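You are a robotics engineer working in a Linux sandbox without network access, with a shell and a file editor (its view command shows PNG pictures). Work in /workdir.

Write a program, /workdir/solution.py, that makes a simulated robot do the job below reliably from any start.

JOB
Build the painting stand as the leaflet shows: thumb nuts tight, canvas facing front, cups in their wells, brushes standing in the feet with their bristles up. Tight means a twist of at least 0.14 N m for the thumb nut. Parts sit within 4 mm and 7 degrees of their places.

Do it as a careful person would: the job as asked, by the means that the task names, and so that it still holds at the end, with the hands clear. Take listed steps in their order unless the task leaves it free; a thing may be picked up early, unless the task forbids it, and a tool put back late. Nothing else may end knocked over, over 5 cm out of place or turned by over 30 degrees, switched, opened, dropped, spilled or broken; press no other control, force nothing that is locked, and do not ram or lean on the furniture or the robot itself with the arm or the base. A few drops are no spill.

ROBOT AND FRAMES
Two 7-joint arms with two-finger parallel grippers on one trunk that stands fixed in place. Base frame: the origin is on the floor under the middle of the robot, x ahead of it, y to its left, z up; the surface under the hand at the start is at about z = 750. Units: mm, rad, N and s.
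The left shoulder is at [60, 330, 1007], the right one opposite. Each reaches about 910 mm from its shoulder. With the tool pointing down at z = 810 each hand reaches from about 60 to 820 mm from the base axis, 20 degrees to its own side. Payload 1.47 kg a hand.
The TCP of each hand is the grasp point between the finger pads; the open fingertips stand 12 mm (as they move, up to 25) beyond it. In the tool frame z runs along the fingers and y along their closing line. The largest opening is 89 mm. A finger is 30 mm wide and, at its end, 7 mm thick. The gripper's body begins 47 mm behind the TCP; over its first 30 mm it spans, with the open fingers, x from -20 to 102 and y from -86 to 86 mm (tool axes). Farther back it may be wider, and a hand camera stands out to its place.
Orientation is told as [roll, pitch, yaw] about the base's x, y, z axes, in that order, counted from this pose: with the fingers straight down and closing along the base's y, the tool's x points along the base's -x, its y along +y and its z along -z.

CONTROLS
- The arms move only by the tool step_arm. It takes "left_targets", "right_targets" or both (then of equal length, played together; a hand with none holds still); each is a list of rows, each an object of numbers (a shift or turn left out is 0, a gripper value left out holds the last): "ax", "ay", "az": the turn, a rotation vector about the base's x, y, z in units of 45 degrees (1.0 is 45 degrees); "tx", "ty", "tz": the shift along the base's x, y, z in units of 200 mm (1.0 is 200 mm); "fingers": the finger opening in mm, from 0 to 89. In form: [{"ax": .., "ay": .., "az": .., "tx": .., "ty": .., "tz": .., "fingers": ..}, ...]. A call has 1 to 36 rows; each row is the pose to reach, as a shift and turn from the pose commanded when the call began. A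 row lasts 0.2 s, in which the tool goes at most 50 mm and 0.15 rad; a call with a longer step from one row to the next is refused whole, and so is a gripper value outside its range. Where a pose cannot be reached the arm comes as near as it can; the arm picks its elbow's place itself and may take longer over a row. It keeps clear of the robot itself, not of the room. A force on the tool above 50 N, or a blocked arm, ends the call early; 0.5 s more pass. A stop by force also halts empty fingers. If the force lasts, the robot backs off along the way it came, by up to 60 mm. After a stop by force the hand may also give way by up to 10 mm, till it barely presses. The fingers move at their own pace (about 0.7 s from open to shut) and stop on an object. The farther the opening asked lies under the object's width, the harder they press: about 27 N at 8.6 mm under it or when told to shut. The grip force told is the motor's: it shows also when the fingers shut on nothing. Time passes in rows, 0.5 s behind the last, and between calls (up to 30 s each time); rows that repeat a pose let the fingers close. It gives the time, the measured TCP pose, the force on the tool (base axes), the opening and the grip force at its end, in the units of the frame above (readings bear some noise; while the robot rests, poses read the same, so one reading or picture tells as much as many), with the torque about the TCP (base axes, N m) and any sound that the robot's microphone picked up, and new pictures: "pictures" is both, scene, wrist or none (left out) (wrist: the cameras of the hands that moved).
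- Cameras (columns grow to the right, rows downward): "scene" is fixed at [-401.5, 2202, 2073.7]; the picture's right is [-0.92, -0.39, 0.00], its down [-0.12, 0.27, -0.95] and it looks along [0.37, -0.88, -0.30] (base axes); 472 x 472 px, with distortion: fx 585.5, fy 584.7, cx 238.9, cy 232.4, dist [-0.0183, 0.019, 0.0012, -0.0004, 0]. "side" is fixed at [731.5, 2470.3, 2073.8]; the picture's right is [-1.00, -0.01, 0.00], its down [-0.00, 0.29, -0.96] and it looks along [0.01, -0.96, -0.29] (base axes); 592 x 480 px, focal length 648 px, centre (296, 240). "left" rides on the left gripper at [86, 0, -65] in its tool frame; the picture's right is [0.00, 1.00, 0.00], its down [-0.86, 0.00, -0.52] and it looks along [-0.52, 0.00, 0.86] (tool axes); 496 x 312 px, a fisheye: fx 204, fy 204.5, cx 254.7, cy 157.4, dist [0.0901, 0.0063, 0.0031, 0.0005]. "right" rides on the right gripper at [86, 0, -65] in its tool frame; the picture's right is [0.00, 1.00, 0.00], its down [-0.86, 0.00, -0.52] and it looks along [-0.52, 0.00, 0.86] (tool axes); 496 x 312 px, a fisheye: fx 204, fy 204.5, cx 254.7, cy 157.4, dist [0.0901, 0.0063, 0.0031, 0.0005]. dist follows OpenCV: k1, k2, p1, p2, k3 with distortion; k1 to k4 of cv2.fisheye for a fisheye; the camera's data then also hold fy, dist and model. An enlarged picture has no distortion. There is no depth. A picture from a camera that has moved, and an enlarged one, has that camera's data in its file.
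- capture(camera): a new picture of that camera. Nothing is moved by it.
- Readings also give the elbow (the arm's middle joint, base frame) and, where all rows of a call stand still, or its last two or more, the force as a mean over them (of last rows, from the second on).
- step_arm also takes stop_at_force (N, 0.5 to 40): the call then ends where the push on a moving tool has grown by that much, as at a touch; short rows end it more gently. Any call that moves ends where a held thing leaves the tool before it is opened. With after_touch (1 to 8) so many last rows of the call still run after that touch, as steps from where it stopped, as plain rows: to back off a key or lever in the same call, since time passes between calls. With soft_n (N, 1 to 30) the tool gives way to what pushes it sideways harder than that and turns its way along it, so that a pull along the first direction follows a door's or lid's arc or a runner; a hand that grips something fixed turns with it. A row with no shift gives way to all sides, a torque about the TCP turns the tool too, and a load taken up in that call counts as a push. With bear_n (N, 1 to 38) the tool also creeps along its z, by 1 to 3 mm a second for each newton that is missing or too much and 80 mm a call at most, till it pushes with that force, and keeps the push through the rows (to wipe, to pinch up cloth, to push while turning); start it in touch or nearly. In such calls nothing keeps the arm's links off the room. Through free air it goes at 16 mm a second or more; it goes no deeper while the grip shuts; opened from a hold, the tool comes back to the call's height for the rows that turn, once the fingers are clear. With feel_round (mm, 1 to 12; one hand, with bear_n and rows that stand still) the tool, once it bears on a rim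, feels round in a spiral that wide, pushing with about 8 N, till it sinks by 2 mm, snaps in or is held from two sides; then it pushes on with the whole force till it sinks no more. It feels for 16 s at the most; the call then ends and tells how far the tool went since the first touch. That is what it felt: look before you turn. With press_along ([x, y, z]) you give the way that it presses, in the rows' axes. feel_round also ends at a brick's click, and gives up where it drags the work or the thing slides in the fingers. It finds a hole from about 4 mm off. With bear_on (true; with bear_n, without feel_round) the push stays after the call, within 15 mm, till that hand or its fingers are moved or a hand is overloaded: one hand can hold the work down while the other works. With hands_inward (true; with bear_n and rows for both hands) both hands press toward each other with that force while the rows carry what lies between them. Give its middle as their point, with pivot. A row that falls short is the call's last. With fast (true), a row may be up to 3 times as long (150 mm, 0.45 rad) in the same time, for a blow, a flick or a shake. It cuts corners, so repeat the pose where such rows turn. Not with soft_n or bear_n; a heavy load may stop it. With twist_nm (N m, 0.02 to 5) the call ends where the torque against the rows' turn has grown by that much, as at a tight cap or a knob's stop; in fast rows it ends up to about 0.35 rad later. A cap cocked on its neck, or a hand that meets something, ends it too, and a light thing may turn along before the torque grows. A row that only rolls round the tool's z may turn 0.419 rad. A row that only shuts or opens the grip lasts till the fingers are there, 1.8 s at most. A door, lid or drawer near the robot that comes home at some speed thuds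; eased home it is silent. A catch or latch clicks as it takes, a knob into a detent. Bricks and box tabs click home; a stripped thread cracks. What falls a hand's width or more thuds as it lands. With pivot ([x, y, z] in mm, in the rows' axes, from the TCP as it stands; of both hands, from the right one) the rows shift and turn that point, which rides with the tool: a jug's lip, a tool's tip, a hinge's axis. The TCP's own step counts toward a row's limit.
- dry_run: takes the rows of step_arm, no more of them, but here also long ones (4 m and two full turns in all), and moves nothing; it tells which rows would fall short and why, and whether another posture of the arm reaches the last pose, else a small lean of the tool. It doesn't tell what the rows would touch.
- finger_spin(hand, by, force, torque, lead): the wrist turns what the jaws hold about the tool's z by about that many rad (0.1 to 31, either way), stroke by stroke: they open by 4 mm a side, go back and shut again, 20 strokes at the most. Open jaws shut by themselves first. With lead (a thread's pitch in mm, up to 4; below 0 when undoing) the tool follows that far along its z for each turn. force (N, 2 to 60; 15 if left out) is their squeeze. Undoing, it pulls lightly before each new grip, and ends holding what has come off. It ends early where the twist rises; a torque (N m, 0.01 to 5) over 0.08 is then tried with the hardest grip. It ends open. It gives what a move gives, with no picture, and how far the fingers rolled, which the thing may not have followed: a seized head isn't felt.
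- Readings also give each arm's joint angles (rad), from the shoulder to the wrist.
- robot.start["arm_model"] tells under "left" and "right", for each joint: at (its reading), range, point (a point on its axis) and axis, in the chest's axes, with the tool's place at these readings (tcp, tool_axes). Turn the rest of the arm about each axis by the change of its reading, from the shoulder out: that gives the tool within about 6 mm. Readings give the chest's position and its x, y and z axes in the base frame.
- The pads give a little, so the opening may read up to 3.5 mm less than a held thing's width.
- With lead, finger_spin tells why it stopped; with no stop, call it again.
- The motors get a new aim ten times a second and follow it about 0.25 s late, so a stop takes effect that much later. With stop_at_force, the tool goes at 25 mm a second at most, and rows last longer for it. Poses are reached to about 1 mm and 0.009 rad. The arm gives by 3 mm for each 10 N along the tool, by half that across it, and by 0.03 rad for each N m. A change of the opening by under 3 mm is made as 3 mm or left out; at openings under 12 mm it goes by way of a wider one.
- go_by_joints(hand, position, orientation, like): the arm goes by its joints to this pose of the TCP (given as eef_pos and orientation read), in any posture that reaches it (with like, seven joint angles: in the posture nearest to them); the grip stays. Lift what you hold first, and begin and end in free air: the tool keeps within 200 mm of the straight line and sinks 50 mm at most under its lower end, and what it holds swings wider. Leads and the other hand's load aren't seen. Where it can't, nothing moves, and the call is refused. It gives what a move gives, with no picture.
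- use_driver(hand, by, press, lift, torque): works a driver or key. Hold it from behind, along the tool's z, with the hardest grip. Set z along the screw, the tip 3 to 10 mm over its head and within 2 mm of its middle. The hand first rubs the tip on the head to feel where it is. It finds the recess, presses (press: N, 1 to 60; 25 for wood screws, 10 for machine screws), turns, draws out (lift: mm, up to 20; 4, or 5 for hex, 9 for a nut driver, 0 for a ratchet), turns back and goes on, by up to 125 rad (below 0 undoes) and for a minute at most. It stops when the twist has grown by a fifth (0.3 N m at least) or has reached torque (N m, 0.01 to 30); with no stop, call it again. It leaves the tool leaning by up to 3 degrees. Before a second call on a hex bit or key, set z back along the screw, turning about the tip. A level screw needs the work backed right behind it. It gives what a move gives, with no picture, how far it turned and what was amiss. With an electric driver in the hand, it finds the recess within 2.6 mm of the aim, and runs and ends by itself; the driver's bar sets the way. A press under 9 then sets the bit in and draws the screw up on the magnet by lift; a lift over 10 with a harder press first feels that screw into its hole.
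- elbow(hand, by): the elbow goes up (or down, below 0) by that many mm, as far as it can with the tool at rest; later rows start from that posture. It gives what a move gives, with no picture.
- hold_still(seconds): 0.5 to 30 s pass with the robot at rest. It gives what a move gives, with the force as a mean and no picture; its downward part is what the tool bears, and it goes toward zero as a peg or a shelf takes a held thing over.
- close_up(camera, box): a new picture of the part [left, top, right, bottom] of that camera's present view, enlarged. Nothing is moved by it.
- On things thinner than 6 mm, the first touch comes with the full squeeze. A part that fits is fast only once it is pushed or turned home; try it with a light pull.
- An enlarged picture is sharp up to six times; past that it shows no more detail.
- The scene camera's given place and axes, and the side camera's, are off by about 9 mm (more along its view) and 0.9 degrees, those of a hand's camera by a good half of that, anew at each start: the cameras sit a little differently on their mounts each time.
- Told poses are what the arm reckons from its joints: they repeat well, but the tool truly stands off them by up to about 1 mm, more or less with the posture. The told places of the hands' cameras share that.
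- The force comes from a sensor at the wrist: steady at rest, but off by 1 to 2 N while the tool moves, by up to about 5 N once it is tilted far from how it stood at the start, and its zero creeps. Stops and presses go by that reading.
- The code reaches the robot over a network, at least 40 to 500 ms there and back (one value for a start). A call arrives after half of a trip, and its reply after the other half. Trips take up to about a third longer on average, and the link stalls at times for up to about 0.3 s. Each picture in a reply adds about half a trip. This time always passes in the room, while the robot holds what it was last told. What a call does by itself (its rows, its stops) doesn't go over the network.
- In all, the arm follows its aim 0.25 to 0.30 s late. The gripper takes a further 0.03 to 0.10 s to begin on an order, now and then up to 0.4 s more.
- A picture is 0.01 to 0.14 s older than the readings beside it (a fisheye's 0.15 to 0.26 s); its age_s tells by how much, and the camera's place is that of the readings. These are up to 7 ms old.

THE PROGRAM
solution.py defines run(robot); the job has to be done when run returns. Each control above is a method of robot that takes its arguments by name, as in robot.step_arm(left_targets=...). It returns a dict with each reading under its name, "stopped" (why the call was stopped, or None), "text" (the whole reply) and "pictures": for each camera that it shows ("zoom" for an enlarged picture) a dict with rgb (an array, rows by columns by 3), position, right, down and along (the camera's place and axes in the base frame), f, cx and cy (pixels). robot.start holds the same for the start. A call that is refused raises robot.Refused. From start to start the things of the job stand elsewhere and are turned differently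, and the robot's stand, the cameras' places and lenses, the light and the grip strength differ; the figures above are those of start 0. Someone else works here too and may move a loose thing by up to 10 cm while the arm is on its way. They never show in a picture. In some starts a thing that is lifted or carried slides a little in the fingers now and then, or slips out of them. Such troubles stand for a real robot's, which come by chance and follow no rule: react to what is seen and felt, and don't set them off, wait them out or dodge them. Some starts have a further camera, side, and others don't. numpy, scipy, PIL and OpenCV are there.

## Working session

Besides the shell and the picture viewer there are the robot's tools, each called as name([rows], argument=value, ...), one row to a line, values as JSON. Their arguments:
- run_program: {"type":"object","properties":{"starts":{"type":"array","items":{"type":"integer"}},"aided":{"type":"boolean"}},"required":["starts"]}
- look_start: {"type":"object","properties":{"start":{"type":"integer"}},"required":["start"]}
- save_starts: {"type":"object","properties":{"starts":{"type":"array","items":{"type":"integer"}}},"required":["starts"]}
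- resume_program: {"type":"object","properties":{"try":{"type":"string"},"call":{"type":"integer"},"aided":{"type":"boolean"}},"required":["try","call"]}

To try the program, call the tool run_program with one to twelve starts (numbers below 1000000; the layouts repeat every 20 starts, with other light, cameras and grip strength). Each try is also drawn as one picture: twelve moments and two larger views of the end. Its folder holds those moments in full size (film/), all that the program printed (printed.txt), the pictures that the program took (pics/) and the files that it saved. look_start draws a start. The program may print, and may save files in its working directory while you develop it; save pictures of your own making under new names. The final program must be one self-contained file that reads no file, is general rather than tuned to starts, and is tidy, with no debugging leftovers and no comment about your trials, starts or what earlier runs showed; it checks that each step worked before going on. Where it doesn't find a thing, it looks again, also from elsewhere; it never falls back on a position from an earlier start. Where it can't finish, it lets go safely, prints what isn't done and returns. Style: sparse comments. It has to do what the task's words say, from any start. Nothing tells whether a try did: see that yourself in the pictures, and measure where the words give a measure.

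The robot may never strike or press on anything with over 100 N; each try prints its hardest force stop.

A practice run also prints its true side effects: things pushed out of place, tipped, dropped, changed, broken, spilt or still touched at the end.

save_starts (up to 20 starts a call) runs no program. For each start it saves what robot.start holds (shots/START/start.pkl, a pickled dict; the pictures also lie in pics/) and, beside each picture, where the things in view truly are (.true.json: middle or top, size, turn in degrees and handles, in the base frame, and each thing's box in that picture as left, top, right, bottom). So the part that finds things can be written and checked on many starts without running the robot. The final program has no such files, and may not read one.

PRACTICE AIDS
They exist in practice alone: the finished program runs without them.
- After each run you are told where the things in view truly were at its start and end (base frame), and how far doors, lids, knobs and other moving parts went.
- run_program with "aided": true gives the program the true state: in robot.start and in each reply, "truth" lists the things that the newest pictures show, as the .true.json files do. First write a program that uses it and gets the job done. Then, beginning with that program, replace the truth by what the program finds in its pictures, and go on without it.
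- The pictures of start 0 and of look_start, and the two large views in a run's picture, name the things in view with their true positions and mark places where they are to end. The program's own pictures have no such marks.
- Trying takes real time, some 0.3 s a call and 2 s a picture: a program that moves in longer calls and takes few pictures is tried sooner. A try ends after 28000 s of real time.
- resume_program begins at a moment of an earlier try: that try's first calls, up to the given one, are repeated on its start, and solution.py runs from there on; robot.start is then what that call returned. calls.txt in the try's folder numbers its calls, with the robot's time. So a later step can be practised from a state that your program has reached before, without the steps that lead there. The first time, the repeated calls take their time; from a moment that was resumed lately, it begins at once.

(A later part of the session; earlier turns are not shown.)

```bash
cd /workdir; cat src/35_find.py src/40_kin.py
```

```text
# ---------------------------------------------------------------- finding parts in pictures

CELL = 2.0
SURE, LIKELY = 0.8, 0.55
FLAT = (6, 6, 0.1, 1e-4, 1e-4, 0.1)


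def up_to(axis):
    """A turn that brings this axis of a part to the top."""
    return spin(np.pi * X) if axis[2] < -0.9 else spin(unit(cross(axis, Z)) * angle(axis, Z))


class Chart:
    """The views of one station laid flat on a level plane: colours, and how the edges run."""

    def __init__(self, views, level, low, high):
        self.station, self.level, self.low = views[0].station, level, np.asarray(low, float)
        x, y = np.meshgrid(*[np.arange(a, b, CELL) for a, b in zip(low, high)], indexing='ij')
        points = np.c_[x.ravel(), y.ravel(), np.full(x.size, level)]
        layers, depth = np.zeros(x.shape + (5,), np.float32), np.zeros(x.shape)
        for view in views:
            uv = view.project(points)
            blur = 0.4 * CELL * view.f[0] / (self.station.T[2, 3] - level)
            rgb = cv2.remap(cv2.GaussianBlur(view.rgb.astype(np.float32), (0, 0), blur),
                            uv.reshape(*x.shape, 2).astype(np.float32), None, cv2.INTER_LINEAR)
            log = np.log(rgb + 30)
            log = 2 * log - log.mean(2, keepdims=True)
            gx, gy = cv2.Sobel(log, -1, 0, 1) / 4, cv2.Sobel(log, -1, 1, 0) / 4
            xx, yy, xy = (gx * gx).mean(2), (gy * gy).mean(2), (gx * gy).mean(2)
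            inside = cv2.distanceTransform(view.inside(uv).reshape(x.shape).astype(np.uint8), cv2.DIST_C, 3)
            better = inside > np.maximum(depth, 1)
            layers[better] = np.dstack([rgb, np.dstack([xx - yy, 2 * xy]) / (xx + yy + 0.15 ** 2)[..., None]])[better]
            depth[better] = inside[better]
        self.rgb, self.edges = layers[..., :3], cv2.GaussianBlur(layers[..., 3:], (0, 0), 0.7)

    def colour(self, paint):
        if paint == 'linen':
            return sky_blue(self.rgb, self.station.eye.tint)
        like = likeness(self.rgb, paint, self.station.eye.tint)
        if paint == 'steel':
            grey = self.rgb.mean(2) + 5
            like = like * np.clip(np.log(cv2.medianBlur(grey.clip(0, 255).astype(np.uint8), 25) / grey + 1e-3) / 0.2, 0, 1)
        return like

    def suggest(self, kind, rest, ground, most=5):
        """Rough poses at which the part, lying with that axis up, would match, each with its merit."""
        R = up_to(rest)
        corners = apply(R, kind.solid.corners())
        top, length = corners[:, 2].max(), norm(corners[:, :2]).max()
        P, tangent, out, weight, sort = kind.seen_from(3000 * rest + 1e-3, 6000)
        P, tangent = (apply(R, v) @ (1, 1j, 0) for v in (P, tangent))
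        normal = 1j * tangent * np.sign((apply(R, out) @ (1, -1j, 0) * 1j * tangent).real)
        weight = weight * np.where(sort == 0, 1, 0.4)
        weight, painted = weight / weight.sum(), (sort == 0) / max((sort == 0).sum(), 1)
        eye = self.station.T[:3, 3]
        z = 0.7 * kind.perch - corners[:, 2].min()
        scale = (eye[2] - self.level) / (eye[2] - self.level + 14 - z - top)
        half = int(scale * (length + 6) / CELL) + 1
        layers = np.dstack([self.edges, self.colour(kind.paint)]).astype(np.float32)
        layers = cv2.copyMakeBorder(layers, half, half, half, half, cv2.BORDER_CONSTANT)
        upright = kind.round and abs(rest[2]) > 0.9
        yaws = np.linspace(0, np.pi, 1 if upright else int(np.pi * length / 6) + 3, endpoint=False)
        best, best_yaw = np.full(self.rgb.shape[:2], -9.0), np.zeros(self.rgb.shape[:2])
        for yaw in yaws:
            spun = np.exp(1j * yaw)
            cells = [(scale * (P + d * normal) * spun / CELL).round() for d in (0, -3, 4)]
            rows, columns = (int(max(np.abs(f(c)).max() for c in cells)) for f in (np.real, np.imag))
            pattern = np.zeros((2 * rows + 1, 2 * columns + 1, 3), np.float32)
            double = (normal * spun) ** 2 * weight
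            for cell, layer, amount in ((0, 0, double.real), (0, 1, double.imag), (1, 2, 0.4 * painted),
                                        (2, 2, (1.5 if kind.paint == 'linen' else -0.2) * painted)):
                np.add.at(pattern[..., layer], (cells[cell].real.astype(int) + rows, cells[cell].imag.astype(int) + columns), amount)
            merit = cv2.matchTemplate(layers[half - rows:len(layers) - half + rows, half - columns:layers.shape[1] - half + columns],
                                      pattern, cv2.TM_CCORR)
            best_yaw[merit > best] = yaw
            best = np.maximum(best, merit)
        peaks = np.argwhere(best >= cv2.dilate(best, np.ones((13, 13))))
        found = []
        for i, j in peaks[np.argsort(-best[tuple(peaks.T)])[:most]]:
            xy = eye[:2] + (self.low + CELL * np.array([i, j]) - eye[:2]) / scale
            found.append((best[i, j], pose(np.r_[xy, ground(xy) + z], turn(best_yaw[i, j] * Z)) @ R))
        return found


@functools.cache
def lookalikes(kind):
    """The turns that leave a part's rough outline as it is but not the part itself."""
    size, found = kind.high - kind.low, []
    for R in sorted(Rotation.create_group('O').as_matrix().round(), key=lambda R: -np.trace(R)):
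        T = pose(kind.heart) @ pose(R=R) @ pose(-kind.heart)
        if (np.abs(np.log(np.abs(R) @ size / size)) < 0.4).all() and not any(
                np.allclose(T, F @ S, atol=1e-6) for F in found for S in kind.turns):
            found.append(T)
    return found


def showing(views, kind, T):
    corners = apply(T, np.r_[kind.solid.corners(), [np.zeros(3)]])
    return [view for view in views if view.inside(view.project(corners), -20).any()]


def painting(T, views, blind):
    """How much of the canvas's front is blue, and how much brighter its upper half, the sky, is; None if unseen."""
    grid = np.array([(-8, y, z) for y in range(-66, 67, 12) for z in range(-42, 43, 12)])
    points, colours, heights = apply(T, grid), [np.zeros((0, 3))], []
    for view in views:
        eye, uv = view.station.T[:3, 3], view.project(points)
        seen = view.inside(uv) & ~(blind + view.station.blind).hides(points, eye)
        if seen.any() and unit(eye - T[:3, 3]) @ T[:3, 0] < -0.15:
            colours.append(view.sample(uv[seen][None])[0])
            heights += list(grid[seen, 2])
    rgb, upper = np.concatenate(colours), np.array(heights) > 0
    if min(upper.sum(), (~upper).sum()) < 8:
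        return None
    return sky_blue(rgb, views[0].station.eye.tint).mean(), np.log((rgb[upper].mean() + 5) / (rgb[~upper].mean() + 5))


def filling(kind, T, views, blind):
    """How well the colours inside the part's outline suit it."""
    points, like = apply(T, kind.core), [np.zeros(0)]
    for view in views:
        uv = view.project(points)
        seen = view.inside(uv) & ~(blind + view.station.blind).hides(points, view.station.T[:3, 3])
        if seen.any():
            like.append(likeness(view.sample(uv[seen][None])[0], kind.paint, view.station.eye.tint))
    like = np.concatenate(like)
    return np.minimum(3 * like, 1).mean() if len(like) else 0.0


def settled(kind, T, views, blind, reach, sway=None, sigma=(12, 12, 4, 0.1, 0.1, 0.1)):
    body, views = Body(kind, T, sigma), showing(views, kind, T)
    body.traces = fit([body], views, blind + kind.props_at(T), reach, sway) if views else []
    if kind.name == 'canvas':
        blue, sky = painting(body.T, views, blind) or (0.05, 0.02 * body.T[2, 2])
        body.score *= min(0.6 + 2 * blue, 1.15)
        body.worth += body.count * min(blue, 0.3) * (2 + np.sign(sky))
    else:
        filled = filling(kind, body.T, views, blind)
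        body.worth -= body.count * max(0.8 - filled, 0)
        body.score -= max(0.8 - filled, 0)
    return body


def askew(kind, T):
    """Twists to the ways in which a part seen at T might lie instead: higher, lower, or leaning on something."""
    way = kind.way(T)
    if (kind.high - kind.low).max() > 60:
        shifts, leans = [13 * way], [22 * way, 45 * way, 13 * cross(Z, way)]
    else:
        shifts, leans = [], [26 * turn(a * DEG * Z) @ way for a in (0, 45, 90, 135)]
    return [side * twist for side in (1, -1) for twist in [np.r_[shift, 0, 0, 0] for shift in shifts + [6 * Z]]
            + [np.r_[0, 0, 0, lean * DEG] for lean in leans]]


def best_pose(kind, T, views, blind, sway, thorough):
    """The pose near T that the views bear out best. Its lead tells by how much it beats the lookalikes."""
    best = settled(kind, T, views, blind, 9, sway)
    for twist in askew(kind, T) if thorough else ():
        if best.score < 0.9:
            best = max(best, settled(kind, nudged(T, twist), views, blind, 8, sway), key=lambda b: b.worth)
    rivals = [best]
    if best.score > 0.35:
        rivals += [settled(kind, best.T @ F, views, blind, 5, sway) for F in lookalikes(kind)[1:]]
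    best.worth += 0.01 * best.count
    rivals.sort(key=lambda b: -b.worth)
    rivals[0].lead = rivals[0].worth - rivals[1].worth if len(rivals) > 1 else np.inf
    return rivals[0]


def laid_flat(kind, T, level):
    """The nearest pose in which the part rests squarely at that level."""
    axis = np.argmax(np.abs(T[2, :3]))
    up = T[:3, axis] * np.sign(T[2, axis])
    flat = nudged(T, np.r_[0, 0, 0, unit(cross(up, Z)) * angle(up, Z)])
    return raised(flat, level - apply(flat, kind.solid.corners())[:, 2].min())


def grounded(body, views, blind, sway, ground):
    """The body lying flat on the board, the table or its props, if the views allow that."""
    kind = body.shape
    corners = apply(body.T, kind.solid.corners())
    levels = {ground((corner + body.T[:3, 3]) / 2) + perch for corner in corners for perch in (0, kind.perch)}
    flats = [settled(kind, laid_flat(kind, body.T, level), views, blind, 4, sway, FLAT)
             for level in levels if abs(level - corners[:, 2].min()) < 10]
    flat = max(flats, key=lambda b: b.worth, default=None)
    if flat is None or flat.score < body.score - 0.06:
        return body
    flat.flat, flat.lead = True, body.lead
    return flat


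def overlap(kind, T, others):
    """Whether the part would take up room that one of the others has."""
    return kind.solid.grown(-2).at(T).gap(Boxes.join(o.solid.at(at) for o, at in others), 1) < -0.5


def recognise(kinds, sights, rig, without=()):
    """Looks for parts of these kinds in the views of some stations; gives the bodies found."""
    views = sum(sights, [])
    level = rig.middle[2] + 10
    charts = []
    for sight in filter(None, sights):
        beam, station = Body(rig.beam.kind, rig.beam.T, (0.01, 0.01, 0.01, 1e-5, 1e-5, 1e-5)), sight[0].station
        fit([beam], showing(sight, beam.shape, beam.T), rig.blind(rig.beam), 6, (1.0, 0.004))
        dev.log('registered', station.sway * dev.K, beam.score, beam.count, level=1)
        if beam.score > 0.7:
            station.told = station.T @ inv(station.eye.mount)
        station.sway, below = np.zeros(6), station.T[:2, 3]
        charts.append(Chart(sight, level, below - (250, 230), below + (330, 230)))
    known = [(p.kind, p.T) for p in rig.parts if p not in without]
    wanted, found, tried, doubtful = list(kinds), [], {}, []

    def taken():
        return known + [(b.shape, b.T) for b in found]

    def examine(kind, T, thorough):
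        blind = Boxes.join([rig.hiding] + [k.opaque.at(at) for k, at in taken()])
        body = best_pose(kind, T, views, blind, (0.4, 0.0007), thorough)
        if body.score > 0.45:
            body = grounded(body, views, blind, (0.6, 0.0015), rig.ground)
        lowest = apply(body.T, kind.solid.corners())[:, 2].min()
        return body if lowest > rig.middle[2] - BOARD - 7 and body.count > 50 else None

    def accept(bodies, least):
        for body in sorted(bodies, key=lambda b: 0.15 * (abs(b.T[2, :3] @ b.shape.rests[0]) < 0.5) - b.score):
            if body.score > least and body.shape in wanted and not overlap(body.shape, body.T, taken()):
                wanted.remove(body.shape)
                found.append(body)

    for thorough in (False, True):
        for kind in dict.fromkeys(wanted):
            hints = [hint for rest in (kind.rests[1:] if thorough else kind.rests[:1]) for chart in charts
                     for hint in chart.suggest(kind, rest, rig.ground)]
            tried[kind] = sorted(tried.get(kind, []) + hints, key=lambda hint: -hint[0])
            seen = []
            for merit, T in tried[kind]:
                if kind not in wanted or len(seen) > 3 + wanted.count(kind):
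                    break
                if overlap(kind, T, taken()) or any(norm(T[:3, 3] - S[:3, 3]) < 12 and abs(T[2, :3] @ S[2, :3]) > 0.9 for S in seen):
                    continue
                seen.append(T)
                if thorough and not kind.perch:
                    T = raised(T, rig.middle[2] - BOARD / 2 - rig.ground(T[:3, 3]))
                body = examine(kind, T, thorough)
                dev.log('   try', kind.name, thorough, float(merit), T[:3, 3].round(), *([body.T[:3, 3].round(), body.score, body.count, body.lead] if body else []), level=1)
                if body:
                    doubtful.append(body)
                    odd = kind.paint == 'steel' and abs(body.T[2, 2]) < 0.5 or kind.name == 'block' and not body.flat
                    accept([body], SURE + 0.1 * odd)
    accept(doubtful, LIKELY)
    return found


# ---------------------------------------------------------------- arms

TOOL_DOWN = np.diag([-1.0, 1.0, -1.0])
CAMERA = pose((86.4, 0, -64.5), turn(-31.1 * DEG * Y) @ np.c_[Y, -X, Z])
OPEN = 89.0


def tip_of(width):
    """How far the fingertips stand beyond the TCP; they swing on links of 55 mm."""
    return 12 + np.sqrt(55 ** 2 - (width / 2 - 9) ** 2) - 42


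def finger_boxes(width):
    tip, w = tip_of(width), width / 2
    spans = [((-15.5, 15.5), (w, w + 7.5), (tip - 10, tip)), ((-15.5, 15.5), (w, w + 14), (tip - 39, tip - 9)),
             ((-15.5, 15.5), (min(w + 1, 30), w + 22), (tip - 68, tip - 39)), ((-9, 9), (w + 10, w + 43), (tip - 100, tip - 54))]
    return Boxes.spans(*[(x, (side * y[0], side * y[1]), z) for x, y, z in spans for side in (-1, 1)])


PALM = (Boxes.spans(((-27, 27), (-52, 52), (-90, -46)), ((-37, 37), (-50, 56), (-175, -90)),
                    ((-57, -30), (-17, 17), (-118, -81)))
        + Boxes([(0, 0, -15)], [(13, 13, 13)]).at(CAMERA) + Boxes([(58, 0, -106)], [(34, 6, 6)], [turn(-32 * DEG * Y)]))


def hand_boxes(width):
    return finger_boxes(width) + PALM


def blind_boxes(width):
    """What the hand hides from its own camera."""
    return finger_boxes(width).grown(0.5) + PALM[[0]]


def placed(boxes, poses):
    """The boxes at each of many poses."""
    R = poses[:, :3, :3]
    return Boxes(boxes.centre @ R.transpose(0, 2, 1) + poses[:, None, :3, 3], np.tile(boxes.half, (len(poses), 1)),
                 (R[:, None] @ boxes.axes).reshape(-1, 3, 3))


def gaps_at(boxes, poses, obstacles, limit=30.0):
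    """Per pose and box, the distance to the obstacles."""
    return np.concatenate([placed(boxes, poses[i:i + 100]).gaps(obstacles, limit) for i in range(0, len(poses), 100)]
                          + [np.zeros(0)]).reshape(len(poses), len(boxes))


class Chain:
    """Kinematics of one arm, for many postures at once."""

    RADII = np.array([65, 65, 65, 65, 72, 66, 58, 56, 56, 58, 62, 68, 56, 44, 42, 42.0])
    EASY = np.array([0.7, -0.3, -0.3, 2.0, 0.0, 1.3, 0.0])

    def __init__(self, model, chest):
        self.at = np.array(model['at'])
        self.low, self.high = np.array(model['range']).T
        self.low[5], self.high[5], self.high[3] = max(self.low[5], -1.3), min(self.high[5], 2.6), min(self.high[3], 2.95)
        self.point = apply(chest, model['point'])
        self.axis = unit(model['axis']) @ chest[:3, :3].T
        self.home = chest @ pose(model['tcp'], np.array(model['tool_axes']).T)
        self.skew = cross(np.eye(3)[None], self.axis[:, None])

    def forward(self, q):
        d = (np.atleast_2d(q) - self.at)[..., None, None]
        turns = np.eye(3) + np.sin(d) * self.skew + (1 - np.cos(d)) * (self.skew @ self.skew)
        R, t = np.tile(np.eye(3), (len(d), 1, 1)), np.zeros((len(d), 3))
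        points, axes = np.empty((2, len(d), 7, 3))
        for j in range(7):
            points[:, j], axes[:, j] = R @ self.point[j] + t, R @ self.axis[j]
            R = R @ turns[:, j]
            t = points[:, j] - R @ self.point[j]
        T = np.tile(np.eye(4), (len(d), 1, 1))
        T[:, :3, :3], T[:, :3, 3] = R @ self.home[:3, :3], R @ self.home[:3, 3] + t
        return T, points, axes

    def spheres(self, q):
        """Tool poses, and the centres of spheres that cover the links."""
        T, p, a = self.forward(q)
        shoulder, upper, elbow, wrist = p[:, 0], p[:, 2], p[:, 3], p[:, 4]
        fore = wrist + a[:, 4] * ((elbow - wrist) * a[:, 4]).sum(1, keepdims=True)
        back = [T[:, :3, 3] - d * T[:, :3, 2] for d in (255, 220, 190)]
        return T, np.stack([shoulder + s * (upper - shoulder) for s in (0, 0.3, 0.6, 0.9)] + [elbow]
                           + [fore + s * (wrist - fore) for s in np.linspace(0, 1, 7)] + [(wrist + back[0]) / 2] + back, 1)

    def jacobian(self, q):
        T, p, a = self.forward(q)
        return T, np.concatenate([cross(a, T[:, None, :3, 3] - p) / 300, a], 2).transpose(0, 2, 1)

    def solve(self, goals, q, steps=30, ease=0.0):
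        """Postures for the goals, from q on by least motion; ease also relaxes them."""
        q = np.array(q, float)
        for step in range(steps + 1):
            T, J = self.jacobian(q)
            error = np.c_[(goals[:, :3, 3] - T[:, :3, 3]) / 300,
                          Rotation.from_matrix(goals[:, :3, :3] @ T[:, :3, :3].transpose(0, 2, 1)).as_rotvec()]
            if step == steps or (not ease and norm(error).max() < 1e-3):
                break
            drift = np.zeros_like(q)
            if ease and step < steps - 4:
                drift = np.clip(-ease * (self.strain(q + 1e-4, False) - self.strain(q, False)) / 1e-4, -0.2, 0.2)
            rest = error - (J @ drift[..., None])[..., 0]
            change = drift + (J.transpose(0, 2, 1) @ np.linalg.solve(
                J @ J.transpose(0, 2, 1) + 2e-3 * np.eye(6), rest[..., None]))[..., 0]
            q = np.clip(q + change / np.maximum(np.abs(change).max(1, keepdims=True) / 0.5, 1), self.low, self.high)
        return q, norm(error) < 4e-3

    def strain(self, q, total=True):
        room = np.minimum(q - self.low, self.high - q)
        each = 3 * np.exp(-room / 0.18) + (q - self.EASY) ** 2 * (0.06, 0.1, 0.1, 0.03, 0.04, 0.05, 0)
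        return each.sum(-1) if total else each

    def postures(self, goals, near):
        """Several postures for each goal, with their costs."""
        seeds = [near] + [np.r_[arm, wrist, roll] for arm in ((0.7, -0.3, -0.3, 2.0), (0.0, 0.6, -0.9, 1.6))
                          for wrist in ((0, 1.3), (1.3, 1.0), (-1.3, 1.0), (0, -0.5)) for roll in (-1.7, 1.7)]
        q, ok = self.solve(np.repeat(goals, len(seeds), 0), np.tile(seeds, (len(goals), 1)), 32, 0.6)
        agility = np.linalg.svd(self.jacobian(q)[1], compute_uv=False)[:, -1]
        cost = np.where(ok, self.strain(q) + np.maximum(0.3 / (agility + 0.01) - 1.2, 0), np.inf)
        return q.reshape(len(goals), -1, 7), cost.reshape(len(goals), -1)

    def follow(self, poses, q):
        """The postures that rows through these poses would lead to from each q, and whether they do."""
        path, good = [], np.ones(len(q), bool)
        for T in poses:
            q, ok = self.solve(np.broadcast_to(T, (len(q), 4, 4)), q, 8)
            good &= ok & (np.minimum(q - self.low, self.high - q).min(1) > 0.1)
            path.append(q)
        return np.stack(path, 1), good


def between(A, B, step=30.0, swing=0.13):
    """Poses from A (left out) to B."""
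    twist = twist_between(A, B)
    count = int(max(np.ceil(norm(twist[:3]) / step), np.ceil(norm(twist[3:]) / swing), 1))
    return [nudged(A, twist * (k + 1) / count) for k in range(count)]


def raised(T, by):
    return pose(by * Z) @ T
```

```bash
cd /workdir; cat src/45_arm.py src/50_plan.py
```

```text
class Trouble(Exception):
    """A step did not work out; the message says how."""


class NoWay(Trouble):
    pass


class Arm:
    """One arm: its last readings, the pose that it was last told, and what it holds."""

    def __init__(self, rig, name, start):
        self.rig, self.name = rig, name
        self.side = 1 if name == 'left' else -1
        self.chain = Chain(start['arm_model'][name], pose(start['chest position'], np.array(start['chest axes']).T))
        self.eye, self.lens = Eye(), start['pictures'][name]
        self.load = self.hold = self.station = None
        self.read(start)
        self.aim = self.T.copy()

    def read(self, reply):
        def get(key):
            return np.array(reply[f'{self.name}_{key}'], float)
        self.T = pose(get('eef_pos'), Rotation.from_euler('xyz', get('orientation')).as_matrix() @ TOOL_DOWN)
        self.q, self.width = get('joint angles'), float(get('width'))
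        self.force, self.torque = get('wrist_force'), get('ft_torque')
        if self.load:
            self.load.T = self.T @ self.hold

    @property
    def other(self):
        return self.rig.arms[1 - self.rig.arms.index(self)]

    @property
    def boxes(self):
        return hand_boxes(self.width) + (self.load.kind.solid.at(self.hold) if self.load else Boxes())

    def ask(self, control, **arguments):
        robot = self.rig.robot
        try:
            return getattr(robot, control)(**arguments)
        except robot.Refused as refusal:
            raise Trouble(f'{control} was refused: {refusal}') from None

    def call(self, control, **arguments):
        reply = self.ask(control, **arguments)
        for arm in self.rig.arms:
            arm.read(reply)
        self.station = None
        return reply

    def rows(self, poses, fingers=None, **options):
        """Plays the poses; gives why that was stopped, or None."""
        for first in range(0, len(poses), 36):
            rows = []
            for T in poses[first:first + 36]:
                twist = twist_between(self.aim, T)
                rows.append(dict(zip(('tx', 'ty', 'tz', 'ax', 'ay', 'az'),
                                     np.r_[twist[:3] / 200, twist[3:] / (45 * DEG)].tolist())))
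                if fingers is not None:
                    rows[-1]['fingers'] = float(np.clip(fingers, 0, OPEN))
            reply = self.call('step_arm', **{f'{self.name}_targets': rows}, **options)
            drifts = reply['stopped'] or 'bear_n' in options or 'soft_n' in options
            self.aim = self.T.copy() if drifts else T.copy()
            if reply['stopped']:
                return reply['stopped']
        return None

    def move(self, T, step=30.0, **options):
        return self.rows(between(self.aim, T, step), **options)

    def shift(self, T, **options):
        """A fine move to T that also makes up for part of the arm's present miss."""
        return self.move(nudged(T, 0.5 * twist_between(self.T, self.aim)), **options)

    def grip(self, opening):
        self.rows([self.aim], fingers=opening)

    def rest(self, seconds=0.5):
        self.call('hold_still', seconds=seconds)

    def swing(self, q):
        T = self.chain.forward(q)[0][0]
        angles = Rotation.from_matrix(T[:3, :3] @ TOOL_DOWN).as_euler('xyz')
        try:
            reply = self.call('go_by_joints', hand=self.name, position=T[:3, 3].tolist(), orientation=angles.tolist(),
                              like=q.tolist())
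        except Trouble:
            if np.abs(q - self.q).max() > 0.35:
                return self.swing((q + self.q) / 2) or self.swing(q)
            return self.move(T, 20)
        self.aim = self.T.copy() if reply['stopped'] else T
        return reply['stopped']

    def view(self, picture):
        if self.station is None:
            self.station = Station(self.eye, camera_pose(picture), blind_boxes(self.width).at(self.T))
        return View(picture, self.station)

    def whole_view(self):
        self.rest()
        return self.view(self.ask('capture', camera=self.name)['pictures'][self.name])

    def zoom(self, middle, half):
        size = np.array(self.lens['rgb'].shape[1::-1])
        half = np.clip(half, size[0] / 12, size[1] / 2)
        middle = np.clip(middle, half, size - half)
        box = np.r_[middle - half, middle + half].round().astype(int).tolist()
        return self.view(self.ask('close_up', camera=self.name, box=box)['pictures']['zoom'])

    def close_ups(self, *groups):
        """A close-up of each group of points that is in view."""
        if self.station is None:
            self.rest()
        whole, views = View(self.lens, Station(self.eye, self.T @ CAMERA, Boxes())), []
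        for points in groups:
            uv = whole.project(points)
            uv = uv[whole.inside(uv, -20)]
            if len(uv):
                views.append(self.zoom((uv.min(0) + uv.max(0)) / 2, np.ptp(uv, axis=0).max() / 2 + 4))
        return views


# ---------------------------------------------------------------- planning

LIFT, HOVER = 40.0, 20.0


class Part:
    """A part where it was last seen. It is sure if no other way of lying suits the pictures."""

    def __init__(self, kind, T):
        self.kind, self.T, self.lift = kind, T, LIFT
        self.built = self.flat = self.sure = self.inspected = False
        self.failed, self.home, self.hosts = [], None, []

    def found_at(self, body):
        self.T, self.flat = body.T, body.flat
        self.sure = body.score > SURE and body.lead > 0.05 * body.count

    @property
    def boxes(self):
        return self.kind.solid.at(self.T)

    @property
    def place(self):
        return self.T[:3, 3]


class Room:
    """All that one arm has to keep clear of. The other arm counts at the given postures."""

    def __init__(self, arm, without=(), postures=None):
        self.arm, other = arm, arm.other
        self.things = Boxes.join([arm.rig.fixed, arm.rig.props]
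                                 + [p.boxes for p in arm.rig.parts if p not in without and p is not arm.load])
        self.boxes, self.balls, self.radii = self.things, np.zeros((0, 3)), np.zeros(0)
        postures = [other.q] if postures is None else postures
        if len(postures):
            poses, balls = other.chain.spheres(np.array(postures))
            self.boxes += placed(other.boxes, poses)
            self.balls, self.radii = balls.reshape(-1, 3), np.tile(Chain.RADII, len(poses))

    def links(self, q):
        """How far the links stay from it all, per posture."""
        balls = self.arm.chain.spheres(q)[1][:, 4:]
        radii = Chain.RADII[4:]
        gap = (self.boxes.distance(balls.reshape(-1, 3)).min(1).reshape(len(balls), -1) - radii).min(1)
        mutual = norm(balls[:, :, None] - self.balls) - radii[:, None] - self.radii
        return np.minimum(gap, mutual.min((1, 2), initial=99) - 10)

    def gaps(self, q, body):
        """How far the links, and the boxes that ride on the tool, stay from it all and from the arm itself."""
        poses, balls = self.arm.chain.spheres(q)
        local = (balls[:, :11] - poses[:, None, :3, 3]) @ poses[:, :3, :3]
        own = body.distance(local.reshape(-1, 3)).min(1).reshape(len(q), -1) - Chain.RADII[:11] + 10
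        gap = np.minimum(np.minimum(self.links(q) - 5, own.min(1)), gaps_at(body, poses, self.boxes).min(1))
        if len(self.balls):
            local = (self.balls - poses[:, None, :3, 3]) @ poses[:, :3, :3]
            theirs = body.distance(local.reshape(-1, 3)).min(1).reshape(len(q), -1) - self.radii - 8
            gap = np.minimum(gap, theirs.min(1))
        return gap


def route(arm, goal, room):
    """Postures that lead to the goal by straight moves of the joints, or None."""
    chain, body = arm.chain, arm.boxes
    ends = np.array([arm.q, goal])
    ends_at = chain.forward(ends)[0]
    end_gaps = room.gaps(ends, body)
    reach = norm(body.corners()).max()
    low = np.minimum(ends_at[:, :2, 3].min(0) - 30, arm.rig.middle[:2] - (150, 450))
    high = np.maximum(ends_at[:, :2, 3].max(0) + 30, arm.rig.middle[:2] + (150, 450))

    def clear(q):
        poses = chain.forward(q)[0]
        off = norm(poses[:, None, :3, 3] - ends_at[:, :3, 3])
        need = np.minimum((np.minimum(end_gaps - 1, 0.7 * end_gaps) + 0.15 * off).min(1), 20)
        over_table = ((poses[:, :2, 3] > low) & (poses[:, :2, 3] < high)).all(1)
        return (room.gaps(q, body) > need) & (over_table | (arm.load is None))

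    def passable(a, b):
        poses, balls = chain.spheres(np.linspace(a, b, 7))
        length = max(norm(np.diff(balls, axis=0)).sum(0).max(), norm(np.diff(poses[:, :3, 3], axis=0)).sum()
                     + reach * sum(norm(twist_between(A, B)[3:]) for A, B in zip(poses, poses[1:])))
        q = np.linspace(a, b, int(length / 14) + 3)[1:-1]
        return all(clear(part).all() for part in (q[2::5], q) if len(part))

    nodes, known = ends, {}
    random = np.random.default_rng(0)
    for scatter in (0, 0.15, 0.35, 0.7, None):
        cost = np.abs((nodes[:, None] - nodes) * (1, 1, 1, 1, 0.7, 0.7, 0.5)).max(2) + 0.25 * norm(nodes[:, None] - nodes) + 0.6
        for _ in range(250):
            for (i, j), good in known.items():
                if not good:
                    cost[i, j] = cost[j, i] = 0
            before = dijkstra(cost, indices=1, return_predecessors=True)[1]
            if before[0] < 0:
                break
            path = [0]
            while path[-1] != 1:
                path.append(before[path[-1]])
            for edge in zip(path, path[1:]):
                if edge not in known:
                    known[edge] = passable(*nodes[list(edge)])
                if not known[edge]:
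                    break
            else:
                return nodes[path[1:]]
        if scatter is None:
            return None
        q = np.repeat(np.linspace(arm.q, goal, 5), 8, 0)
        q = np.clip(q + scatter * random.normal(size=q.shape), chain.low + 0.15, chain.high - 0.15)
        poses = chain.forward(q)[0]
        poses[:, :3, 3] += np.tile([(0, 0, 40), (0, 0, 90), (0, 0, 160), (-30, 0, 240), (-70, 0, 40), (-90, 0, 140),
                                    (-30, 110 * arm.side, 60), (-60, 200 * arm.side, 150)], (5, 1))
        q = np.clip(chain.solve(poses, q, 8)[0], chain.low + 0.1, chain.high - 0.1)
        nodes = np.r_[nodes, q[clear(q)]]


def travel(arm, goal):
    path = route(arm, goal, Room(arm))
    if path is None:
        raise NoWay(f'the {arm.name} arm finds no free way')
    for q in path:
        pieces = int(np.abs((q - arm.q) * (1, 1, 1, 1, 0.7, 0.7, 0.35)).max() / 1.0) + 1
        for stop in np.linspace(arm.q, q, pieces + 1)[1:]:
            if arm.swing(stop):
                raise Trouble(f'the {arm.name} arm was stopped on its way')


def reachable(arm, poses, room, near):
    """For each pose the postures that keep the links clear, with their costs."""
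    q, cost = arm.chain.postures(poses, near)
    found = np.isfinite(cost)
    if found.any():
        gap = room.links(q[found])
        cost[found] += np.where(gap > 12, np.maximum(40 - gap, 0) / 30, np.inf)
    return q, cost


def strides(q, near):
    return np.abs(q - near) @ (0.25, 0.25, 0.2, 0.2, 0.15, 0.15, 0.06)


def sphere_of_eyes(elevations, distances, step=22.5):
    return np.array([d * np.array([np.cos(e) * np.cos(a), np.cos(e) * np.sin(a), np.sin(e)])
                     for d in distances for e in np.array(elevations) * DEG for a in np.arange(0, 360, step) * DEG])


def vantages(arm, spot, eyes, costs, room, sights=None):
    """Postures, best first, that put the camera at one of the eyes and show the spot."""
    order = np.argsort(costs)[:70]
    poses, total = [], []
    for k in order[np.isfinite(costs[order])]:
        along = unit(spot - eyes[k])
        right = unit(cross(Z, along))
        for roll in (0, 35, -35, 80, -80, 180):
            for dip in (0, -22):
                camera = np.c_[right, cross(along, right), along] @ turn(roll * DEG * Z) @ turn(dip * DEG * X)
                poses.append(pose(eyes[k], camera) @ inv(CAMERA))
                total.append(costs[k] + 0.002 * abs(roll) + 0.005 * abs(dip))
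    if not poses:
        return
    poses, total = np.array(poses), np.array(total)
    total += 0.6 * angle(poses[:, :3, 2], -Z) ** 2
    body = hand_boxes(OPEN)
    found = []
    for batch in np.array_split(np.argsort(total), len(total) // 40 + 1):
        batch = batch[gaps_at(body, poses[batch], room.boxes).min(1) > 18]
        if sights is not None:
            batch = [k for k in batch if blind_boxes(OPEN).at(poses[k]).hides(sights, apply(poses[k], CAMERA[:3, 3])).mean() < 0.3]
        if len(batch):
            q, cost = reachable(arm, poses[batch], room, arm.q)
            cost += strides(q, arm.q)
            best = cost.argmin(1)
            q, cost = q[np.arange(len(q)), best], 0.5 * cost.min(1) + total[batch]
            found += [(c, p) for c, p, gap in zip(cost, q, room.gaps(q, body)) if np.isfinite(c) and gap > 12]
        if len(found) >= 16:
            yield from (p for _, p in sorted(found, key=lambda f: f[0]))
            found = []
    yield from (p for _, p in sorted(found, key=lambda f: f[0]))


def in_sight(part, spots, radius, eyes, blind):
    """Per eye, how much of the part's edges near the spots is in view."""
    amounts = []
    for eye in eyes:
        P, _, out, weight, kind = part.kind.seen_from(apply(inv(part.T), eye), 600)
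        P = apply(part.T, P + 0.3 * out)
        near = norm(P[:, None] - spots).min(1) < radius
        amounts.append((weight * np.where(kind == 1, 0.3, 1))[near][~blind.hides(P[near], eye)].sum())
    return np.array(amounts)


def grid_on(faces, axis, spacing, most):
    """Points in the middle plane of a pinch."""
    points = []
    for centre, half in zip(faces.centre, faces.half):
        counts = [1 if k == axis else int(min(2 * h / spacing, most)) // 2 * 2 + 1 for k, h in enumerate(half)]
        points += [centre + half * p for p in itertools.product(*[(2 * np.arange(n) + 1) / n - 1 for n in counts])]
    return np.array(points)


@functools.cache
def grasps_of(kind):
    """Tool poses in the part's frame, with widths, middles of the touch, and costs."""
    found = []
    for axis, faces in kind.pinches:
        across, u, v = np.roll(np.eye(3), -axis, 0)
        width = 2 * faces.half[0, axis]
        patch, sites = grid_on(faces, axis, 1.5, 70), grid_on(faces, axis, 10, 24)
        patch = patch[::len(patch) // 1200 * 2 + 1]
        if len(sites) > 45:
            sites = grid_on(faces, axis, 18, 8)
        for t in np.arange(0, 360, 7.5 if len(sites) < 10 else 15) * DEG:
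            along = np.cos(t) * u + np.sin(t) * v
            tips = (sites[:, None] + np.array([-6, -3, 0, 3, 6, 10, 14])[:, None] * along).reshape(-1, 3)
            depth, aside = (tips @ along)[:, None] - patch @ along, (tips @ cross(across, along))[:, None] - patch @ cross(across, along)
            touch = (depth > 0) & (depth < 30) & (np.abs(aside) < 15)
            count = touch.sum(1) + 1e-9
            middle = touch @ patch / count[:, None]
            lever = np.sqrt(np.maximum(touch @ norm(patch) ** 2 / count - norm(middle) ** 2, 0.01))
            bite, lopsided = (touch * depth).sum(1) / count, np.abs((touch * aside).sum(1)) / count
            cost = 4 / lever + 3 / (bite + 0.01) + (lopsided / 11) ** 2
            good = (count > 2) & (bite > 1.3)
            for k in np.nonzero(good & (cost < cost[good].min(initial=9) + 2))[0]:
                found += [(pose(tips[k] - tip_of(width) * along, np.c_[cross(s * across, along), s * across, along]),
                           width, middle[k], cost[k] + 0.5 * kind.weight * norm(middle[k]) / lever[k]) for s in (1, -1)]
    poses, widths, middles, costs = (np.array(c) for c in zip(*found))
    free = gaps_at(PALM, poses, kind.solid, 8).min(1) > 5
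    for width in np.unique(widths):
        free[widths == width] &= gaps_at(finger_boxes(width + 6)[:4], poses[widths == width], kind.solid, 3).min(1) > 1.7
    return poses[free], widths[free], middles[free], costs[free]


def opening_for(width):
    return width + 10


def hand_costs(poses, widths, boxes):
    """What it costs to have the open hand this close to the boxes; endless where it would touch."""
    costs = np.zeros(len(poses))
    for width in np.unique(widths):
        which = np.nonzero(widths == width)[0]
        body = hand_boxes(opening_for(width))
        for some, least, fine in ((slice(0, 2), 1.2, 4.0), (slice(2, 4), 1.5, 5.0), (slice(4, None), 4.0, 14.0)):
            which = which[np.isfinite(costs[which])]
            gap = gaps_at(body[some], poses[which], boxes, fine).min(1, initial=fine)
            costs[which] += np.where(gap > least, ((fine - gap) / (fine - least)) ** 2, np.inf)
    return costs


class Plan:
    """How one arm takes a part and brings it to a goal that it nears from above by the stroke."""

    def __init__(self, arm, part, start, grasp, width, goal, stroke):
        self.arm, self.part, self.start, self.grasp = arm, part, start, grasp
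        self.width, self.goal, self.stroke = width, goal, stroke
        self.pick = self.pick_way = self.put = self.put_way = self.cost = None

    @property
    def shut(self):
        return max(self.width - 9, 0)

    def can_pick(self, room):
        at = self.start @ self.grasp
        self.pick_way = self.way_out(room, self.start, self.part.lift)
        if self.pick_way is not None:
            self.pick = posture_for(room, [pose(self.pick_way) @ at, at, raised(at, self.part.lift)], self.arm.q)
        return self.pick is not None

    def can_put(self, room, near):
        at = self.goal @ self.grasp
        self.put, self.put_way = None, self.way_out(room, self.goal, self.stroke + HOVER)
        if self.put_way is not None:
            hover = pose(self.goal[:3, :3] @ self.part.kind.aside) @ raised(at, self.stroke + HOVER)
            self.put = posture_for(room, [hover, raised(at, self.stroke), at, pose(self.put_way) @ at], near)
        return self.put is not None

    def way_out(self, room, T, rise):
        """A shift that takes the open hand clear of the part at T, if the hand can also rise with it from there."""
        at = T @ self.grasp
        sweep = np.array([at] + between(at, raised(at, rise), 15))
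        if not np.isfinite(hand_costs(sweep, np.full(len(sweep), self.width), room.things)).all():
            return None
        back = -at[:3, 2]
        shifts = [45 * unit(w) for w in (back, back + Z, Z, back * (1, 1, 0) + 0.3 * Z, back * (1, 1, 0) + 1e-3 * Z)]
        poses = np.array([pose(s * shift) @ at for shift in shifts for s in (0.2, 0.45, 0.7, 1)])
        gaps = gaps_at(hand_boxes(opening_for(self.width)), poses, room.things + self.part.kind.solid.at(T), 10)
        gaps = gaps.min(1).reshape(len(shifts), -1)
        good = np.nonzero((gaps.min(1) > 1.0) & (gaps[:, -1] > 5))[0]
        return shifts[good[np.argmax(gaps[good, -1] - 0.3 * good)]] if len(good) else None


def best_plan(rig, part, goal, stroke=0.0):
    """The best plan to bring the part to the goal, which is a seat if it has a stroke; or None."""
    kind = part.kind
    grasps, widths, middles, base = grasps_of(kind)
    turns = np.array(kind.turns)
    rooms = [Room(arm, [part], []) for arm in rig.arms]
    things = rooms[0].things
    ends = [part.T @ turns, goal @ turns]
    costs = []
    for frames in ends:
        tilt = np.arccos(np.clip(-frames[:, 2, :3] @ grasps[:, :3, 2].T, -1, 1))
        roll = np.abs(frames[:, 2, :3] @ grasps[:, :3, 1].T)
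        costs.append(np.where((tilt < 91 * DEG) & (roll < 0.75), 0.7 * tilt ** 2 + 4 * roll ** 2, np.inf))
    if stroke:
        costs[1] += kind.fancy(turns[:, None] @ grasps, middles @ turns[:, :3, :3].transpose(0, 2, 1))
    tilt_bound = base + costs[0].min(0) + costs[1].min(0)
    for frames, cost, lifts in zip(ends, costs, ((0,), np.linspace(0, stroke, int(stroke / 45) + 2))):
        for lift in lifts:
            hopeful = base + costs[0].min(0) + costs[1].min(0) < min(tilt_bound.min() + 12, 99)
            i, g = np.nonzero(np.isfinite(cost) & hopeful)
            near = things[things.distance(frames[:, :3, 3]).min(0) < 330]
            cost[i, g] += hand_costs(raised(frames[i] @ grasps[g], lift), widths[g], near) * (0.3 if lift else 1)
            cost[:, ~hopeful] = np.inf
    bound = base + costs[0].min(0) + costs[1].min(0)
    options = []
    for arm, room in zip(rig.arms, rooms):
        totals = []
        for frames, cost in zip(ends, costs):
            i, g = np.nonzero(np.isfinite(cost + bound))
            total = np.full(cost.shape, np.inf)
            if len(i):
                order = np.argsort(cost[i, g] + bound[g])
                i, g = i[order], g[order]
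                poses = frames[i] @ grasps[g]
                keys = np.c_[poses[:, :3, 1:3].reshape(-1, 6) / 0.3, poses[:, :3, 3] / 90].round()
                _, first, group = np.unique(keys, axis=0, return_index=True, return_inverse=True)
                ease = np.full(len(first), np.inf)
                tried = np.argsort(first)[:110]
                ease[tried] = reachable(arm, poses[first[tried]], room, arm.q)[1].min(1)
                total[i, g] = cost[i, g] + 0.6 * ease[group.ravel()]
                for who, T in part.failed:
                    total[i, g] += 1.5 * (who is arm) * ((poses[:, :3, :3] * T[:3, :3]).sum((1, 2)) > 2.8)
            totals.append(total)
        for _ in range(3):
            i, j = totals[0].argmin(0), totals[1].argmin(0)
            total = base + totals[0].min(0) + totals[1].min(0)
            options += [(total[g], room, g, i[g], j[g]) for g in np.argsort(total)[:60] if np.isfinite(total[g])]
            totals[1][j, np.arange(len(j))] = np.inf
    for cost, room, g, i, j in sorted(options, key=lambda o: o[0])[:120]:
        plan = Plan(room.arm, part, ends[0][i] @ inv(turns[j]), turns[j] @ grasps[g], widths[g], goal, stroke)
        if plan.can_pick(room) and plan.can_put(room, plan.pick):
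            plan.cost = cost
            return plan
    return None


def posture_for(room, poses, near):
    """The best posture at the first pose from which rows can follow all the others."""
    arm = room.arm
    q, cost = reachable(arm, poses[0][None], room, near)
    q, cost = q[np.isfinite(cost)], cost[np.isfinite(cost)]
    if not len(q):
        return None
    path, good = arm.chain.follow([T for A, B in zip(poses, poses[1:]) for T in between(A, B)], q)
    good &= room.links(path.reshape(-1, 7)).reshape(len(q), -1).min(1) > 8
    cost = cost + strides(q, near) + 0.5 * arm.chain.strain(path).max(1)
    return q[np.where(good, cost, np.inf).argmin()] if good.any() else None
```

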